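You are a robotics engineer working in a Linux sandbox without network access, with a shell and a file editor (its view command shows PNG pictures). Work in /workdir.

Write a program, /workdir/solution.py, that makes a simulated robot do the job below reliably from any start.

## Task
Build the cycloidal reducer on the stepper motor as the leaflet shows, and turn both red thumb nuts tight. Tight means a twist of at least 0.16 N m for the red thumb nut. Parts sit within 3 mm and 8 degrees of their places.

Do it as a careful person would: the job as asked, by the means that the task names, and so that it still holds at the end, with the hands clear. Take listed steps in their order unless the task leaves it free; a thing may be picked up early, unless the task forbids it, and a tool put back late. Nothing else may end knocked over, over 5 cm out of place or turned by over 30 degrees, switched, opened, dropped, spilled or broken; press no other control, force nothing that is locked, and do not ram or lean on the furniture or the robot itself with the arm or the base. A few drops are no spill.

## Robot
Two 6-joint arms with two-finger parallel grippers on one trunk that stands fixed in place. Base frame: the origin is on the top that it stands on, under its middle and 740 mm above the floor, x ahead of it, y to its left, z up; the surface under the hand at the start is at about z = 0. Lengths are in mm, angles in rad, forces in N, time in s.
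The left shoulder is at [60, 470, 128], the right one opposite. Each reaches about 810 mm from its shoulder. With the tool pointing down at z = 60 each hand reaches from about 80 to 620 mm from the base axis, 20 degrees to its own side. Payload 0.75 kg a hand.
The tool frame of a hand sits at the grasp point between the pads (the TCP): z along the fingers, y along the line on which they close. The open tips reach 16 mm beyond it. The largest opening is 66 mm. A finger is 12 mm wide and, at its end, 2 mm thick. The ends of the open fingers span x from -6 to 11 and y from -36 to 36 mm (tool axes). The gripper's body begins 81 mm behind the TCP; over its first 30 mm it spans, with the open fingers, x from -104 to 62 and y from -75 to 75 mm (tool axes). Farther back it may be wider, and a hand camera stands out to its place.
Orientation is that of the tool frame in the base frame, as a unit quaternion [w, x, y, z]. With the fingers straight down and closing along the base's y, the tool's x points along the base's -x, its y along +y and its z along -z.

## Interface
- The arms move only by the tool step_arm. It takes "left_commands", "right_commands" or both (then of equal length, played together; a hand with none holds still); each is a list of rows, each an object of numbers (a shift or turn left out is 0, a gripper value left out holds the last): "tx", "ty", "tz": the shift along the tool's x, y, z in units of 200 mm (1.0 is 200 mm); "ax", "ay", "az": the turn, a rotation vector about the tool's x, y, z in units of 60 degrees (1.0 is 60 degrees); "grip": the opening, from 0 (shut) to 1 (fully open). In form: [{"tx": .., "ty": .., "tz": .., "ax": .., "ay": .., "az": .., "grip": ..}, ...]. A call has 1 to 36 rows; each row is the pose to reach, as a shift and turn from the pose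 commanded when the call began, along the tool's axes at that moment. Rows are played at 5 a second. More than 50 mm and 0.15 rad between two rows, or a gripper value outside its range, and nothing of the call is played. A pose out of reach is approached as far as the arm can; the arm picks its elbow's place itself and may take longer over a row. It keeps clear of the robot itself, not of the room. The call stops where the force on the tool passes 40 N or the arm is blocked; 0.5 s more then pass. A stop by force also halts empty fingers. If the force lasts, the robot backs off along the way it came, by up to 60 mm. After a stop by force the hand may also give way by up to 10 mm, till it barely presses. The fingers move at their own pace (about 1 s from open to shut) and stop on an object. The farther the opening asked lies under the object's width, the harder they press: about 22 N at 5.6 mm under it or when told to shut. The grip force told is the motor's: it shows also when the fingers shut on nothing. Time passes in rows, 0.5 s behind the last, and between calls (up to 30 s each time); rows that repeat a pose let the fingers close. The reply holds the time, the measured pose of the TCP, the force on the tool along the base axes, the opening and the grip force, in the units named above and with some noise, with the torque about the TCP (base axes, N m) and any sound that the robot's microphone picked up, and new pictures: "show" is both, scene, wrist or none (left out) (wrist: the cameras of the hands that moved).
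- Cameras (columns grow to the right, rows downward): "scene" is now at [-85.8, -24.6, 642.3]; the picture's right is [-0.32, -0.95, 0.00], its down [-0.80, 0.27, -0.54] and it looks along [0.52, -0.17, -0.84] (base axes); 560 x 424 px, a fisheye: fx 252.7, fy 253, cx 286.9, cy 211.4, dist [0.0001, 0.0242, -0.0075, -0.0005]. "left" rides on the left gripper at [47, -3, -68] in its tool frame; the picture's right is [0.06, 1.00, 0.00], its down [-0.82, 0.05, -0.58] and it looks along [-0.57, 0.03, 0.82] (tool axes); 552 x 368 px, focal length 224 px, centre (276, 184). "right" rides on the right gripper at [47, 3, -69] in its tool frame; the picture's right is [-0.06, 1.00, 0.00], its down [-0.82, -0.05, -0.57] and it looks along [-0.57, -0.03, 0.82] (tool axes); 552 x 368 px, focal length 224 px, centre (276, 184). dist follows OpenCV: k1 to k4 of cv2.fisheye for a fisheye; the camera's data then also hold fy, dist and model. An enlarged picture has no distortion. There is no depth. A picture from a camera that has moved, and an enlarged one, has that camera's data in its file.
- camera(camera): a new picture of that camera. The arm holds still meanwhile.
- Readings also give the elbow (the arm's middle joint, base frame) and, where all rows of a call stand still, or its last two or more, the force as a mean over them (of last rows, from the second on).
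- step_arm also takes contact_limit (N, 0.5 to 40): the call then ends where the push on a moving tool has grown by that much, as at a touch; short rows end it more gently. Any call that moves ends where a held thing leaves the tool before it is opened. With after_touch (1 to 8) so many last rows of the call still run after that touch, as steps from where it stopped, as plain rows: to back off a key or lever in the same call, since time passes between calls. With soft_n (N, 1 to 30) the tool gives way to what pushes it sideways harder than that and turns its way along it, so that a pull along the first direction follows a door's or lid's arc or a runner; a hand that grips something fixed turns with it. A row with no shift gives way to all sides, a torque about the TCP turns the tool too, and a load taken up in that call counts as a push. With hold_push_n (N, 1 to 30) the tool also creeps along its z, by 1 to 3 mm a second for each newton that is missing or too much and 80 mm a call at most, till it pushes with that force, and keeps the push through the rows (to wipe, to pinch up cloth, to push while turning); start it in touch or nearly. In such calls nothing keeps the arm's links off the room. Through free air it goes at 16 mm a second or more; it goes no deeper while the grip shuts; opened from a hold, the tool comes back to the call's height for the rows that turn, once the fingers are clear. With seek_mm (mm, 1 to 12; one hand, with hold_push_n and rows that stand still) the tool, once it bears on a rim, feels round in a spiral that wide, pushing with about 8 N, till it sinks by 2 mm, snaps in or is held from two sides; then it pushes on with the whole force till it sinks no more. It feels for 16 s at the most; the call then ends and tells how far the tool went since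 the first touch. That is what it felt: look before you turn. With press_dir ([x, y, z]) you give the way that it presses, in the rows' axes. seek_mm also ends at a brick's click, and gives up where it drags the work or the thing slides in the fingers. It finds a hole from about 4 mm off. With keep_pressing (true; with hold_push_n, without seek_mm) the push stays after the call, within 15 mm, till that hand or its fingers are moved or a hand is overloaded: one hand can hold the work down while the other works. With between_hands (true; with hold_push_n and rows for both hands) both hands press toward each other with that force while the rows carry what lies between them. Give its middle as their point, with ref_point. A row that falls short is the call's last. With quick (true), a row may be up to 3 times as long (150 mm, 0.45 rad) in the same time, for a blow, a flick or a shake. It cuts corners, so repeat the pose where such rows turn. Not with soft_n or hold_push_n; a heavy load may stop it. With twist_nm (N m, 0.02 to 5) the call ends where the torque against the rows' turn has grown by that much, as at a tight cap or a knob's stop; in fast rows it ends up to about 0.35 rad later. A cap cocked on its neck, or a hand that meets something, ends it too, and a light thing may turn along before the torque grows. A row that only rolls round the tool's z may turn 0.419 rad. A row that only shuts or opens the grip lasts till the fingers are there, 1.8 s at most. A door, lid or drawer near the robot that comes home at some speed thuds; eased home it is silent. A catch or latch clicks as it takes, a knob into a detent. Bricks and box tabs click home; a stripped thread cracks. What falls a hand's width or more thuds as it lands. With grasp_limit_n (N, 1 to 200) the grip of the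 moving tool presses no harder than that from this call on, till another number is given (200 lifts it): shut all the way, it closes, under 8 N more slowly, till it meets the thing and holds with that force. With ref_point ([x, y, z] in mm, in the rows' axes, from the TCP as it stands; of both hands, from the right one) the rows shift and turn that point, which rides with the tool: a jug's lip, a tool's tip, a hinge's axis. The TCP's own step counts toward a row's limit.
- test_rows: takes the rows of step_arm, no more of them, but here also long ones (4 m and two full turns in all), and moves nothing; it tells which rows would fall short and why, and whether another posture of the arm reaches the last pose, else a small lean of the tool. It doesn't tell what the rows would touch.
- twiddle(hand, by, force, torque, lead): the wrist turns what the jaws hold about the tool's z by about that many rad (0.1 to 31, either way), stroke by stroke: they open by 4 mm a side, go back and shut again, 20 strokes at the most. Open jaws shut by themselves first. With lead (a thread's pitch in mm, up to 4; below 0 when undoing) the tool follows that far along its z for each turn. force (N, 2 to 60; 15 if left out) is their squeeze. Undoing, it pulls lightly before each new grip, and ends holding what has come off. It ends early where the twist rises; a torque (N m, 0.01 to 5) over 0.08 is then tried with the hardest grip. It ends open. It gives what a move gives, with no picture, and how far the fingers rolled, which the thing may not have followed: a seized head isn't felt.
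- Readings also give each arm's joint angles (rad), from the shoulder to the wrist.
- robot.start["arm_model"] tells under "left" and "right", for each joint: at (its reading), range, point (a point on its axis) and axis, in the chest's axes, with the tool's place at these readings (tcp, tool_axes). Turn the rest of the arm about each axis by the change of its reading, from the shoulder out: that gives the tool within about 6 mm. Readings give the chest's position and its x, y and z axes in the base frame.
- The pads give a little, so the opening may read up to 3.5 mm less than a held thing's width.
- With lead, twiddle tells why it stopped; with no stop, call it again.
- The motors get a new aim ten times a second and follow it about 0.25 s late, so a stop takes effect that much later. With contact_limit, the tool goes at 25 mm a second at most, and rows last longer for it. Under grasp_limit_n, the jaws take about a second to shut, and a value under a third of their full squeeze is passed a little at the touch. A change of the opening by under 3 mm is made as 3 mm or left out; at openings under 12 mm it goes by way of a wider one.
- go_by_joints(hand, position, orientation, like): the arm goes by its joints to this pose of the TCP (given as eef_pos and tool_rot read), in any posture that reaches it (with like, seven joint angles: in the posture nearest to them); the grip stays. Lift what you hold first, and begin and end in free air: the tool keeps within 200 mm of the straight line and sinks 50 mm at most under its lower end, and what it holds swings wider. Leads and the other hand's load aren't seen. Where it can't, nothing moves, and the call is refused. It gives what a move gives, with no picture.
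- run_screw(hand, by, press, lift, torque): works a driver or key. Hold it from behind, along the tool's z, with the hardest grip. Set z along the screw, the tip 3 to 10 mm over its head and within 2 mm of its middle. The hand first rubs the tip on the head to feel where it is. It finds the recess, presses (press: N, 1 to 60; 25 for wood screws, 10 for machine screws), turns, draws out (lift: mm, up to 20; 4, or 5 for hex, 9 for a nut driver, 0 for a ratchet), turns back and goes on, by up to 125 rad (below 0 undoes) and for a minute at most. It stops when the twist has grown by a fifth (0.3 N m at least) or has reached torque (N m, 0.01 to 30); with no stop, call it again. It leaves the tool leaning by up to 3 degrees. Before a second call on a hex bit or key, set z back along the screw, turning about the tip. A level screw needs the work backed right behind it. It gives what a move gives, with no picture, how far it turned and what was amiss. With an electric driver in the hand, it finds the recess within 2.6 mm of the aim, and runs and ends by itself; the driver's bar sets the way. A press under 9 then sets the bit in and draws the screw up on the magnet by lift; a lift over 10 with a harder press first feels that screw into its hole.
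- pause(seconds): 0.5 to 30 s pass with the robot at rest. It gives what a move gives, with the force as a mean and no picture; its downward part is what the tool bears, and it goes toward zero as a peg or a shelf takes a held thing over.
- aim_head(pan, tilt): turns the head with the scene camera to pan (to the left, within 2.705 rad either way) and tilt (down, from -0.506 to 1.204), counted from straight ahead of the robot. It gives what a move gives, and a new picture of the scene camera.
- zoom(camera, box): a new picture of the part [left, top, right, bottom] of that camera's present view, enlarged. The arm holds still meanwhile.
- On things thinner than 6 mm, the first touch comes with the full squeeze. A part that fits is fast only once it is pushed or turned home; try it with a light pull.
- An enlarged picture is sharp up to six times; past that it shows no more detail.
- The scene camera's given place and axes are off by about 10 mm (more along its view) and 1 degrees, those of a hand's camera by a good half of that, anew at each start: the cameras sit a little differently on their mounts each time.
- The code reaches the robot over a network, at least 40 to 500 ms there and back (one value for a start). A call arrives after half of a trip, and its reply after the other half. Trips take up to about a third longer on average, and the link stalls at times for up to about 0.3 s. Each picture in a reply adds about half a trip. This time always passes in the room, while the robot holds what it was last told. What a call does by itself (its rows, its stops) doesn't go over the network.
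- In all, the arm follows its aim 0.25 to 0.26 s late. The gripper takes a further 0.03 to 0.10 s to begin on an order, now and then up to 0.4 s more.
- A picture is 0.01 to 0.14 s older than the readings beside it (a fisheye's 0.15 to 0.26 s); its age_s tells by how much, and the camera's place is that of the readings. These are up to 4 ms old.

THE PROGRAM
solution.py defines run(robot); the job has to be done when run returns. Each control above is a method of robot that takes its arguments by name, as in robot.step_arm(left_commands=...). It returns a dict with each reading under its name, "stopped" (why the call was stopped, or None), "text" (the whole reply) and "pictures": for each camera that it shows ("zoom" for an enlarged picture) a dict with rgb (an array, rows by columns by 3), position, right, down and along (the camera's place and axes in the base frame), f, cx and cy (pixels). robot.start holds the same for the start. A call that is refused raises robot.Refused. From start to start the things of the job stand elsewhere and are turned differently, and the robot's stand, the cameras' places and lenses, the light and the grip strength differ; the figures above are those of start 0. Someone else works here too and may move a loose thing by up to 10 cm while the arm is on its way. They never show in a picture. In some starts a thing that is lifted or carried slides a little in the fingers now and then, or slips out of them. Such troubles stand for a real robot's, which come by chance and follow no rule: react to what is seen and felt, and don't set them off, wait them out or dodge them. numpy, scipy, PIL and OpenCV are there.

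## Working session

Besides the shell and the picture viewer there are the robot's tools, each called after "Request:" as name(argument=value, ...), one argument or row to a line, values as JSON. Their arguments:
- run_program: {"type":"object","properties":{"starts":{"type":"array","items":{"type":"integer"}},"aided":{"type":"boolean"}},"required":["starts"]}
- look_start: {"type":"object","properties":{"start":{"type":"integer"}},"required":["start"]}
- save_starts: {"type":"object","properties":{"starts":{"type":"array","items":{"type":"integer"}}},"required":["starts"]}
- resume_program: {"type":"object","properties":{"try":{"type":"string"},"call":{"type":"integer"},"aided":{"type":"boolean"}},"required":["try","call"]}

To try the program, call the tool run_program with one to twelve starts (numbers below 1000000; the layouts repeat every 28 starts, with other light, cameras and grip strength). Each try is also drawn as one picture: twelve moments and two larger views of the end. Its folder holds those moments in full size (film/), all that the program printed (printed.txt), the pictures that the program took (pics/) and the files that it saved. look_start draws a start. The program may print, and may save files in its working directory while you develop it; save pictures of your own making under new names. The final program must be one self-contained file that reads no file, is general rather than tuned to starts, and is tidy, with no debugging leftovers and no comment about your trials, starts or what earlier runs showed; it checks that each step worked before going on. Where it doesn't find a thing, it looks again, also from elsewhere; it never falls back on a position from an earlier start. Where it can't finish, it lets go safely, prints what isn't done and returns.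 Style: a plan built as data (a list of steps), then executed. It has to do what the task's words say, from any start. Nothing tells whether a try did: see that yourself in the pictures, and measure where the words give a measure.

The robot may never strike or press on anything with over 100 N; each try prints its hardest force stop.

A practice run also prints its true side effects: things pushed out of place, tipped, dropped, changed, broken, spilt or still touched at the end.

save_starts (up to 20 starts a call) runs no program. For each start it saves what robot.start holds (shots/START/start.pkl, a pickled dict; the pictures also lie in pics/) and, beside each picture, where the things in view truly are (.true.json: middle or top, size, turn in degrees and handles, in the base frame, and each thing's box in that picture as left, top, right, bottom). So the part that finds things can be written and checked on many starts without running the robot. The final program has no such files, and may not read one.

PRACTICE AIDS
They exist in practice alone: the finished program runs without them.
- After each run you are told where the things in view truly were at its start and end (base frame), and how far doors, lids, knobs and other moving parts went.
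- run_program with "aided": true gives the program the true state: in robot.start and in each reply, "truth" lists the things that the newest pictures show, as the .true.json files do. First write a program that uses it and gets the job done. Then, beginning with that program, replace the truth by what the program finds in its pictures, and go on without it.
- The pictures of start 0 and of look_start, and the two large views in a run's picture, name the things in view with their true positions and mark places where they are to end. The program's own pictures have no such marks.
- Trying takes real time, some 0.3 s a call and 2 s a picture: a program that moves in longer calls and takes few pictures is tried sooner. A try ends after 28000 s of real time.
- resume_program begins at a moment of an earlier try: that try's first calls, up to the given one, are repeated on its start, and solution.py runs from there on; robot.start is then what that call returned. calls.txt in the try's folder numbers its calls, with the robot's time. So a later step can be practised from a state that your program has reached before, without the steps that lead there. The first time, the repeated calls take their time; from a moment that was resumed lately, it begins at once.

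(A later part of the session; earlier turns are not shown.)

```bash
cd /workdir; wc -l src/* solution.py; ls dev runs | head -100
```

```text
   118 src/a_geom.py
   174 src/b_shapes.py
   181 src/c_vision.py
   224 src/d_arm.py
   182 src/e_bench.py
   461 src/f_hand.py
   357 src/g_job.py
    33 src/h_plan.py
  1796 solution.py
  3526 total
dev:
006_start2.pkl
006_start3.pkl
006_start8.pkl
_r.py
calib.pkl
calls.py
draw.py
ed.py
final_v1.py
fitlib.py
head.py
kin.py
lg.sh
lib.py
m1.pkl
m1.py
m2.pkl
m2.py
m3.pkl
m3.py
m4.py
moves.py
resume.py
show.py
sim.py
st.py
t1.py
t10.py
t11.py
t12.py
t12b.py
t13.py
t14.py
t15.py
t16.py
t17.py
t18.py
t19.py
t2.py
t20.py
t21.py
t22.py
t23.py
t24.py
t3.py
t30.py
t31.py
t32.py
t33.py
t4.py
t5.py
t6.py
t7.py
t8.py
t9.py
x0.py
x1.py
x2.py
x3.py
x4.py
x5.py
x6.py
x7.py
x8.py

runs:
002_start5
003_start5
004_start5
005_start0
005_start5
006_start2
006_start3
006_start8
007_start2
008_start2
008_start3
009_start0
009_start1
009_start11
009_start13
009_start2
009_start3
009_start4
009_start5
009_start7
009_start9
010_start0
011_start1
011_start11
011_start5
011_start9
012_start9
013_start9
014_start9
015_start9
016_start9
017_start9
018_start9
```

```bash
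cd /workdir; cat src/a_geom.py src/b_shapes.py src/c_vision.py
```

```text
"""Builds the cycloidal reducer on the stepper motor and turns both thumb nuts tight.

The head camera finds the parts.  Everything fine is measured by fitting the parts' edges in the
picture of the working hand, because the arms' own readings are off by millimetres and degrees.
Poses are 4x4 matrices; lengths are in mm, angles in rad.
"""
from collections import namedtuple
from contextlib import suppress
from functools import lru_cache
from itertools import islice

import cv2
import numpy as np
from scipy.spatial import ConvexHull
from scipy.spatial.transform import Rotation

TURN = 2 * np.pi
UP = np.array([0.0, 0.0, 1.0])
CHANCE = np.random.default_rng(0)       # varies an attempt that has to be repeated


class Trouble(Exception):
    """An attempt did not work; another one may."""


# ---------------------------------------------------------------- poses

def rot(vector):
    return cv2.Rodrigues(np.asarray(vector, float))[0]


def rotvec(matrix):
    return Rotation.from_matrix(matrix[:3, :3]).as_rotvec()


def pose(place=(0, 0, 0), turn=(0, 0, 0)):
    """A pose from a place and a rotation matrix or vector."""
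    out = np.eye(4)
    out[:3, :3] = turn if np.ndim(turn) == 2 else rot(turn)
    out[:3, 3] = place
    return out


def vector(T):
    return np.r_[T[:3, 3], rotvec(T)]


def spin(angle):
    return pose(turn=(0, 0, angle))


def raised(T, height):
    return pose((0, 0, height)) @ T


def inv(T):
    return pose(-T[:3, :3].T @ T[:3, 3], T[:3, :3].T)


def carry(T, points):
    return np.asarray(points, float) @ T[:3, :3].T + T[:3, 3]


def unit(v):
    return v / (np.linalg.norm(v, axis=-1, keepdims=True) + 1e-12)


def wrap(angle, period=TURN):
    return (angle + period / 2) % period - period / 2


def azimuth(v):
    return np.arctan2(v[1], v[0])


def heading(T):
    return azimuth(T[:, 0])


def swing(a, b):
    """The shortest rotation that takes direction a to direction b."""
    axis = np.cross(a, b) + (1e-9, 0, 0)
    return rot(unit(axis) * np.arctan2(np.linalg.norm(axis), np.dot(a, b)))


def slant(T):
    return np.arccos(np.clip(T[2, 2], -1, 1))


def standing(T):
    """Pose T set upright on the table."""
    return pose(T[:3, 3] * (1, 1, 0), (0, 0, heading(T)))


def ring(radius, count):
    angles = np.arange(count) * TURN / count
    return radius * np.c_[np.cos(angles), np.sin(angles)]


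def grid(*axes):
    return np.stack(np.meshgrid(*axes, indexing="ij"), -1).reshape(-1, len(axes)).astype(float)


def sphere(count):
    """Directions spread evenly, from straight up to straight down."""
    z, angles = np.linspace(1, -1, count), np.arange(count) * np.pi * (3 - np.sqrt(5))
    return np.c_[np.sqrt(1 - z * z) * np.cos(angles), np.sqrt(1 - z * z) * np.sin(angles), z]


def span(half, step):
    count = int(round(half / step))
    return np.arange(-count, count + 1) * step


def downward(place, yaw):
    """The tool pose with the fingers straight down and the hand camera looking towards yaw."""
    return pose(place, rot((0, 0, yaw)) @ np.diag([-1.0, 1.0, -1.0]))


# ---------------------------------------------------------------- shapes

class Shape:
    """A part made of upright pieces.

    rods: (x, y, foot z, top z, foot radius, top radius); rims: (x, y, z, radius) circles that show;
    slabs: (outline, foot z, top z); lines: (from, to) marks.  pitch is the spacing of edge points, and
    finest the number of pixels a mm beyond which the real part shows detail that the shape lacks.
    """

    def __init__(self, rods=(), rims=(), slabs=(), lines=(), pitch=1.5, finest=20.0, clear=False, outline_only=False):
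        self.rods, self.slabs, self.pitch, self.finest = list(rods), list(slabs), pitch, finest
        self.clear, self.outline_only = clear, outline_only
        self.fixed = []
        for x, y, z, radius in rims:
            arc = ring(radius, max(10, int(TURN * radius / pitch)))
            self.fixed.append((np.c_[arc + (x, y), np.full(len(arc), z)],
                               np.c_[-arc[:, 1], arc[:, 0], np.zeros(len(arc))]))
        for a, b in np.asarray(lines, float):
            points = np.linspace(a, b, int(np.linalg.norm(b - a) / pitch) + 3)[1:-1]
            self.fixed.append((points, np.tile(b - a, (len(points), 1))))
        self.corners = np.vstack([points for points, _ in self.fixed]
                                 + [np.c_[outline, np.full(len(outline), z)] for outline, *levels in slabs for z in levels])
        self.stencils = []
        for outline, _, _ in self.slabs:
            stencil = np.zeros((800, 800), np.uint8)
            cv2.fillPoly(stencil, [np.round(outline * 5 + 400).astype(np.int32)], 1)
            self.stencils.append((cv2.distanceTransform(1 - stencil, cv2.DIST_L2, 3)
                                  - cv2.distanceTransform(stencil, cv2.DIST_L2, 3)) / 5)

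    def edges(self, eye):
        """Points and directions of the edges that an eye at this place sees."""
        pieces = list(self.fixed)
        for x, y, z0, z1, r0, r1 in self.rods:
            towards = eye[:2] - (x, y)
            taper = (r1 - r0) / (z1 - z0)
            cosine = (r0 + taper * (eye[2] - z0)) / (np.hypot(*towards) + 1e-9)
            count = int((z1 - z0) / self.pitch)
            if abs(cosine) < 0.9 and count > 1:
                part = (np.arange(count) + 0.5) / count
                for side in (1, -1):
                    angle = np.arctan2(towards[1], towards[0]) + side * np.arccos(cosine)
                    out = np.array([np.cos(angle), np.sin(angle)])
                    pieces.append((np.c_[(x, y) + (r0 + (r1 - r0) * part)[:, None] * out, z0 + (z1 - z0) * part],
                                   np.tile([*(taper * out), 1], (count, 1))))
        for outline, z0, z1 in self.slabs:
            along = np.roll(outline, -1, 0) - outline
            middle = outline + along / 2
            near = ((eye[:2] - middle) * np.c_[along[:, 1], -along[:, 0]]).sum(1) > 0
            for z, keep in ((z0, near), (z1, ~near | (not self.outline_only))):
                pieces.append((np.c_[middle[keep], np.full(keep.sum(), z)], np.c_[along[keep], np.zeros(keep.sum())]))
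        points, directions = (np.vstack(column) for column in zip(*pieces))
        seen = ~self.hides(points, eye, -0.08)
        return points[seen], unit(directions[seen])

    def hides(self, points, eye, margin):
        """Which of the points this shape, grown by margin, hides from the eye."""
        ray = eye - points + 1e-9
        hidden = np.zeros(len(points), bool)
        for x, y, z0, z1, r0, r1 in self.rods:
            enter, leave = np.sort([(z - points[:, 2]) / ray[:, 2] for z in (z0 - margin, z1 + margin)], 0).clip(0, 1)
            off = points[:, :2] - (x, y)
            t = np.clip(-(off * ray[:, :2]).sum(1) / ((ray[:, :2] ** 2).sum(1) + 1e-9), enter, leave)
            radius = np.interp(points[:, 2] + t * ray[:, 2], (z0, z1), (r0, r1))
            hidden |= (leave > enter) & (np.linalg.norm(off + t[:, None] * ray[:, :2], axis=1) < radius + margin)
        for (_, z0, z1), stencil in zip(self.slabs, self.stencils):
            for z in () if self.clear else (z0 + 0.1, (z0 + z1) / 2, z1 - 0.1):
                t = (z - points[:, 2]) / ray[:, 2]
                cell = np.clip(np.round((points[:, :2] + t[:, None] * ray[:, :2]) * 5 + 400), 0, 799).astype(int)
                hidden |= (t > 0) & (stencil[cell[:, 1], cell[:, 0]] < (margin if margin > 0 else -0.3))
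        return hidden


class Hull:
    """A convex body."""

    def __init__(self, corners):
        self.planes = ConvexHull(corners).equations

    def hides(self, points, eye, margin):
        depth = points @ self.planes[:, :3].T + self.planes[:, 3] - margin
        rate = (eye - points) @ self.planes[:, :3].T + 1e-9
        t = -depth / rate
        return np.where(rate < 0, t, 0).max(1).clip(0) < np.where(rate > 0, t, 1).min(1).clip(None, 1)


def eared_outline(radius):
    """The outline of the motor's plate and of the cover: a circle with two ears on the y axis."""
    angles = np.linspace(0, 1.04, 25)
    quarter = [radius * np.c_[np.cos(angles), np.sin(angles)]]
    for corner, count in (((12.77, 61.04), 11), ((6.9, 66.81), 4), ((0, 66.81), 3)):
        quarter.append(np.linspace(quarter[-1][-1], corner, count + 1)[1:])
    quarter = np.vstack(quarter)
    half = np.vstack([quarter[:-1], quarter[:0:-1] * (-1, 1)])
    return np.vstack([half, -half])


def lobed_outline():
    """The disc's cycloid, with a lobe on the x axis."""
    t = np.arange(144) * TURN / 144
    path = PIN_CIRCLE * np.exp(1j * t) + CAM_OFFSET * np.exp(7j * t)
    normal = PIN_CIRCLE * np.exp(1j * t) + 7 * CAM_OFFSET * np.exp(7j * t)
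    edge = path - 7.0 * normal / abs(normal)
    return np.c_[edge.real, edge.imag]


# The motor's frame has its origin on the shaft, in the plate's top face, and its x axis through pin 0.
PLATE_HEIGHT = 60.0
PIN_CIRCLE, CAM_OFFSET = 38.0, 3.0
PINS = ring(PIN_CIRCLE, 7)
POSTS = np.array([[0.0, 56.0], [0.0, -56.0]])
HOLES = ring(21.0, 6)
PIN_TOP, CAM_TOP, SHAFT_TOP, POST_TOP, STUD_TOP = 17.9, 19.0, 33.9, 25.9, 37.9

MOTOR = Shape(
    rods=[rod for x, y in PINS for rod in ((x, y, 0, 16.2, 3, 3), (x, y, 16.2, PIN_TOP, 3, 2.06))]
    + [rod for x, y in POSTS for rod in ((x, y, 0, POST_TOP, 6, 6), (x, y, POST_TOP, 36, 2.92, 2.92),
                                         (x, y, 36, STUD_TOP, 2.92, 1.94))]
    + [(CAM_OFFSET, 0, 0, 17.55, 8, 8), (CAM_OFFSET, 0, 17.55, CAM_TOP, 8, 7.27),
       (0, 0, CAM_TOP, 32, 4, 4), (0, 0, 32, SHAFT_TOP, 4, 3.05)],
    rims=[rim for x, y in PINS for rim in ((x, y, 0, 3), (x, y, PIN_TOP, 2.06))]
    + [rim for x, y in POSTS for rim in ((x, y, 0, 6), (x, y, POST_TOP, 6), (x, y, STUD_TOP, 1.94))]
    + [(CAM_OFFSET, 0, 0, 8), (CAM_OFFSET, 0, CAM_TOP, 7.27), (0, 0, SHAFT_TOP, 3.05)],
    slabs=[(eared_outline(48.74), -5.58, -0.65)], outline_only=True)
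ROLLER = Shape(rods=[(0, 0, 0.3, 15.7, 6.45, 6.45)], rims=[(0, 0, z, r) for z in (0.3, 15.7) for r in (6.45, 3.6)], pitch=0.5)
NUT = Shape(rods=[(0, 0, 0, 4, 7.85, 10), (0, 0, 4, 13, 10.75, 10.75)], pitch=0.6, finest=3.0,
            rims=[(0, 0, 0, 3.3), (0, 0, 0, 7.85), (0, 0, 4, 10.75), (0, 0, 13, 10.75), (0, 0, 13, 3.3)])
DISC = Shape(rods=[(0, 0, 9.8, 20, 13, 13)], slabs=[(lobed_outline(), 0, 9.8)],
             rims=[(0, 0, 20, 13), (0, 0, 20, 8.64)] + [(x, y, 9.8, 6.93) for x, y in HOLES])
FLANGE = Shape(rods=[(0, 0, 17, 22, 27, 27), (0, 0, 22, 47, 12, 12)] + [(x, y, 0, 17, 3.2, 3.2) for x, y in HOLES],
               rims=[(0, 0, 17, 27), (0, 0, 22, 27), (0, 0, 22, 12), (0, 0, 47, 12), (0, 0, 47, 4.73), (0, 0, 17, 4.73)]
               + [(x, y, 0, 3.2) for x, y in HOLES], pitch=1.0)
COVER = Shape(rods=[(0, 0, 4, 15.75, 18.7, 18.7)], slabs=[(eared_outline(47), 0, 4)], clear=True, pitch=1.0,
              rims=[(0, 0, 4, 18.7), (0, 0, 15.75, 18.7), (0, 0, 15.75, 12.7)] + [(x, y, 4, 3.8) for x, y in POSTS])

# The leaflet's frame has its origin in the middle of its lower edge; z runs up the sheet, which leans back.
SHEET_LEAN, SHEET_HALF, SHEET_TOP = 0.5, 210.0, 300.0
SHEET = Shape(lines=[((0, -SHEET_HALF, z), (0, SHEET_HALF, z)) for z in (0, 10, 141)]
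              + [((0, y, 10), (0, y, 271)) for y in (-SHEET_HALF, -200, -100, 0, 100, 200, SHEET_HALF)], pitch=6)

# The tool's frame has its z axis along the fingers; their tips are TIP_REACH beyond its origin.
TIP_REACH, TIP_MIDDLE = 16.0, 3.3


def fingertips(gap):
    """The edges of the fingertips that stand out in the hand's picture, in the tool's frame."""
    outer, near, far = np.array([[4.81, 2.64, 0], [4.81, -0.1, 0], [-4.81, -0.1, 0]]) + (TIP_MIDDLE, gap / 2, TIP_REACH)
    lines = np.array([(outer, outer + (6.15, 13.14, -30)), (near, far), (far, far + (-10.59, 3.03, -30))])
    return Shape(lines=np.vstack([lines, lines * (1, -1, 1)]), pitch=1.0)


def finger_corners(gap, heights):
    """Points round one finger at these heights above its tip."""
    h, along, across = grid(heights, np.linspace(0, 1, 5), (0, 1)).T
    back = np.interp(h, (0, 70, 86), (-4.8, -31, -31))
    front = np.interp(h, (0, 48, 60, 86), (4.8, 14.7, 25, 25))
    inner, outer = np.interp(h, (0, 30, 86), (0, 3, 3)), np.interp(h, (0, 48, 86), (2.6, 23.6, 24.5))
    return np.c_[TIP_MIDDLE + back + (front - back) * along, gap / 2 + inner + (outer - inner) * across, TIP_REACH - h]


def finger_hulls(gap):
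    pieces = [finger_corners(gap, heights) for heights in ((0, 30, 48), (48, 60, 70, 76))]
    return [Hull(corners * (1, side, 1)) for corners in pieces for side in (1, -1)]


@lru_cache
def hand_points(gap):
    """Points on the fingers, their rail, the cameras and the wrist."""
    finger = finger_corners(gap, np.r_[0:40:4, 40:86:9])
    boxes = [grid(np.linspace(*xs, nx), np.linspace(-y, y, ny), TIP_REACH - np.array(heights))
             for xs, nx, y, ny, heights in (((-36, 35), 6, 79, 12, (84, 122)), ((35, 68), 3, 14, 3, (80, 112)),
                                            ((-116, -36), 7, 26, 4, (105, 158)), ((-42, 42), 3, 42, 3, (170, 235)))]
    return np.vstack([finger, finger * (1, -1, 1), *boxes])

# ---------------------------------------------------------------- pictures

class View:
    """One picture with its camera."""

    def __init__(self, picture):
        self.picture = picture
        self.rgb = np.asarray(picture["rgb"])
        axes = np.c_[picture["right"], picture["down"], picture["along"]]
        self.given = self.pose = pose(picture["position"], Rotation.from_matrix(axes).as_matrix())
        self.f = picture["f"]
        self.centre = np.array([picture["cx"], picture["cy"]]) - 0.5
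        self.size = np.array(self.rgb.shape[1::-1])
        self.tone = self.rgb.astype(np.float32)
        self.fields, self.colours = {}, None

    def project(self, points):
        """Pixels of points in the camera's frame."""
        flat = points[..., :2] / np.maximum(points[..., 2:], 1e-3)
        if self.picture.get("model") == "fisheye":
            radius = np.linalg.norm(flat, axis=-1, keepdims=True) + 1e-9
            angle = np.arctan(radius)
            flat = flat / radius * angle * np.polyval([*self.picture["dist"][::-1], 1], angle ** 2)
        return flat * self.f + self.centre

    def rays(self, pixels):
        flat = (np.asarray(pixels, float) - self.centre) / self.f
        return np.concatenate([flat, np.ones_like(flat[..., :1])], -1)

    def shows(self, pixels, border=3):
        return ((pixels > border) & (pixels < self.size - 1 - border)).all(-1)

    def box(self, points, aspect=1.0, most=6.0):
        """A box, enlarged at most so many times, round these points of the world."""
        pixels = self.project(carry(inv(self.pose), points)) + 0.5
        half = max(np.ptp(pixels[:, 0]) / aspect, np.ptp(pixels[:, 1]), self.size[1] / most) / 2 * np.array([aspect, 1])
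        middle = (pixels.min(0) + pixels.max(0)) / 2
        return np.round(np.r_[np.maximum(middle - half, 0), np.minimum(middle + half, self.size)]).astype(int).tolist()

    def patches(self, hues, least_colour=0.42, bodies=()):
        """The pixels of each strongly coloured patch whose hue, in degrees, lies in this range.

        What lies within one of the bodies, each given by its corners in the world, is left out.
        """
        if self.colours is None:
            smooth = cv2.GaussianBlur(self.tone, (0, 0), 1.0)
            light = smooth.sum(2)
            self.colours = cv2.split(cv2.cvtColor(smooth / np.median(smooth[light >= np.median(light)], 0), cv2.COLOR_RGB2HSV))
        hue, colour, value = self.colours
        mask = ((hue - hues[0]) % 360 < hues[1] - hues[0]) & (colour > least_colour) & (value > 0.15)
        mask = mask.astype(np.uint8)
        for corners in bodies:
            pixels = np.round(self.project(carry(inv(self.pose), corners)).clip(-9999, 9999)).astype(np.int32)
            cv2.fillConvexPoly(mask, cv2.convexHull(pixels), 0)
        count, labels = cv2.connectedComponents(cv2.morphologyEx(mask, cv2.MORPH_OPEN, np.ones((2, 2))))
        return [np.argwhere(labels == label)[:, ::-1] - 0.5 for label in range(1, count)]

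    def ground(self, pixels, height=0.0):
        """Where the lines of sight through these pixels reach this height."""
        rays = self.rays(pixels) @ self.pose[:3, :3].T
        return self.pose[:3, 3] + rays * (height - self.pose[2, 3]) / np.minimum(rays[..., 2:], -1e-3)

    def field(self, blur):
        """How clearly an edge runs through each pixel, with its doubled angle, as two channels."""
        if blur not in self.fields:
            smooth = cv2.GaussianBlur(self.tone, (0, 0), 1.0)
            gx, gy = cv2.Sobel(smooth, -1, 1, 0) / 8, cv2.Sobel(smooth, -1, 0, 1) / 8
            xx, yy, xy = (gx * gx).sum(2), (gy * gy).sum(2), (gx * gy).sum(2)
            field = np.dstack([xx - yy, 2 * xy]) / (xx + yy + 6 * np.median(xx + yy) + 0.5)[..., None]
            self.fields[blur] = cv2.GaussianBlur(field, (0, 0), blur)
        return self.fields[blur]

    def outline(self, shape, T, blockers=()):
        """The shape's edge points in sight at pose T, with their pixels and their normals in the picture."""
        points, directions = shape.edges(inv(T)[:3, 3])
        seen = np.ones(len(points), bool)
        for body, B, margin in blockers:
            seen &= ~body.hides(carry(inv(B) @ T, points), inv(B)[:3, 3], margin)
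        points, directions = points[seen], directions[seen]
        pixels = self.project(carry(T, points))
        along = unit(self.project(carry(T, points + 0.01 * directions)) - pixels)
        return points, pixels, np.c_[along[:, 1], -along[:, 0]]

    def scan(self, shape, T, shifts, blockers=(), blur=1.5, most=260):
        """How well the picture's edges match the shape at T after each of these shifts."""
        points, _, normals = self.outline(shape, T, blockers)
        every = max(1, len(points) // most)
        points, normals = carry(T, points[::every]), normals[::every]
        doubled = np.c_[normals[:, 0] ** 2 - normals[:, 1] ** 2, 2 * normals[:, 0] * normals[:, 1]].astype(np.float32)
        scores = np.zeros(len(shifts))
        for first in range(0, len(shifts) if len(points) else 0, 4000):
            pixels = self.project(points + shifts[first:first + 4000, None]).astype(np.float32)
            found = cv2.remap(self.field(blur), pixels, None, cv2.INTER_LINEAR)
            scores[first:first + 4000] = (found * doubled).sum(2).mean(1)
        return scores

    def nearest_edges(self, pixels, normals, reach):
        """For each pixel, how far along its normal an edge lies, and how clear that edge is (0 to 1)."""
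        steps = np.arange(-reach - 1, reach + 1.01, 0.5)
        line = pixels[:, None] + steps[:, None] * normals[:, None]
        across = np.c_[-normals[:, 1], normals[:, 0]][:, None]
        profile = np.mean([cv2.remap(self.tone, (line + k * across).astype(np.float32), None, cv2.INTER_LINEAR,
                                     borderMode=cv2.BORDER_REPLICATE) for k in (-1.5, -0.5, 0.5, 1.5)], 0)
        slope, steps = np.linalg.norm(profile[:, 4:] - profile[:, :-4], axis=2), steps[2:-2]
        peak = np.zeros(slope.shape, bool)
        peak[:, 1:-1] = (slope[:, 1:-1] >= slope[:, 2:]) & (slope[:, 1:-1] > slope[:, :-2])
        merit = peak * slope ** 0.7 * np.exp(-0.5 * (steps / (0.6 * reach)) ** 2)
        best, row = np.clip(merit.argmax(1), 1, len(steps) - 2), np.arange(len(pixels))
        before, at, after = slope[row, best - 1], slope[row, best], slope[row, best + 1]
        offset = steps[best] + 0.25 * np.clip((before - after) / np.minimum(before - 2 * at + after, -1e-6), -2, 2)
        return offset, np.clip((at - 4) / 14, 0, 1) * peak[row, best]

    def fit(self, shape, T, blockers=(), spread=(5, 5, 5, 0.1, 0.1, 0.1), reaches=(7, 5, 3.5, 2.5, 2, 2), prior=None):
        """Moves the shape from pose T onto the picture's edges.

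        spread tells how far the pose may be from the prior one, along and about the shape's own axes.
        """
        prior = T if prior is None else prior
        stiffness = np.diag(1 / np.square(spread))
        for reach in reaches:
            points, pixels, normals = self.outline(shape, T, blockers)
            inside = self.shows(pixels)
            if inside.sum() < 12:
                return Fit(T, 0.0, 0, np.diag(np.square(spread)))
            points, pixels, normals = points[inside], pixels[inside], normals[inside]
            offset, clarity = self.nearest_edges(pixels, normals, reach)
            goal = pixels + offset[:, None] * normals
            for _ in range(3):
                seen = carry(T, points)
                miss = ((self.project(seen) - goal) * normals).sum(1)
                pull = np.c_[normals, -(normals * seen[:, :2]).sum(1) / seen[:, 2]] * (self.f / seen[:, 2:]) @ T[:3, :3]
                jacobian = np.c_[pull, np.cross(points, pull)]
                weight = clarity / (1 + (miss / (reach / 4)) ** 2) ** 2 / (reach / 3) ** 2
                away = inv(prior) @ T
                information = jacobian.T @ (jacobian * weight[:, None]) + stiffness
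                step = -np.linalg.solve(information, jacobian.T @ (weight * miss)
                                        + stiffness @ np.r_[away[:3, 3], rotvec(away)])
                T = T @ pose(step[:3], step[3:])
        hits = (np.minimum(clarity * 3, 1) * (abs(miss) < 0.9)).sum()
        return Fit(T, hits / len(points), hits, np.linalg.inv(information))

    def search(self, shape, T, blockers=(), far=(8, 8, 8), turns=(0,), spread=(5, 5, 5, 0.1, 0.1, 0.1), tries=3):
        """The best fit within far of pose T (along the shape's own axes), also turned about its axis."""
        step = max(2.5 * T[2, 3] / self.f, max(far) / 16)
        blur = round(max(1.5, 0.6 * step * self.f / T[2, 3]), 0)
        sight = unit(T[:3, 3])
        axes = swing(UP, sight)
        reach = np.linalg.norm(axes.T @ T[:3, :3] * far, axis=1)
        shifts = grid(span(reach[0], step), span(reach[1], step), span(reach[2], 2.5 * step)) @ axes.T
        shifts = shifts[(np.square(shifts @ T[:3, :3] / (np.array(far) + step)).sum(1)) <= 1]
        starts = []
        for turn in turns:
            scores = self.scan(shape, T @ spin(turn), shifts, blockers, blur)
            for _ in range(tries):
                best = scores.argmax()
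                starts.append((scores[best], pose(shifts[best]) @ T @ spin(turn)))
                scores[np.linalg.norm(shifts - shifts[best], axis=1) < 3.5 * step] = -1
        starts.sort(key=lambda start: -start[0])
        fits = [self.fit(shape, S, blockers, spread) for _, S in starts[:tries]]
        return max(fits, key=Fit.worth)

    def rummage(self, shape, starts, size, blockers):
        """The best fit near any of these rough poses of a shape that is about size across."""
        shifts = grid(span(0.4, 0.05), span(0.4, 0.05), [0]) * size @ swing(UP, unit(starts[0][:3, 3])).T
        pixels = size * self.f / starts[0][2, 3]
        scans = [(self.scan(shape, T, shifts, blur=round(1 + pixels / 40), most=90), T) for T in starts]
        scans.sort(key=lambda scan: -scan[0].max())
        fits = [self.fit(shape, pose(shifts[scores.argmax()]) @ T, blockers, (size / 3,) * 3 + (0.3,) * 3,
                         reaches=(*np.linspace(3 + pixels / 12, 4, 5), 3, 2.5, 2, 2)) for scores, T in scans[:16]]
        return max(fits, key=Fit.worth)


class Fit:
    """A pose in the camera's frame, the share and number of edge points that agree, and its covariance."""

    def __init__(self, T, share, hits, covariance):
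        self.T, self.share, self.hits, self.covariance = T, share, hits, covariance

    def worth(self):
        return self.hits * self.share
```

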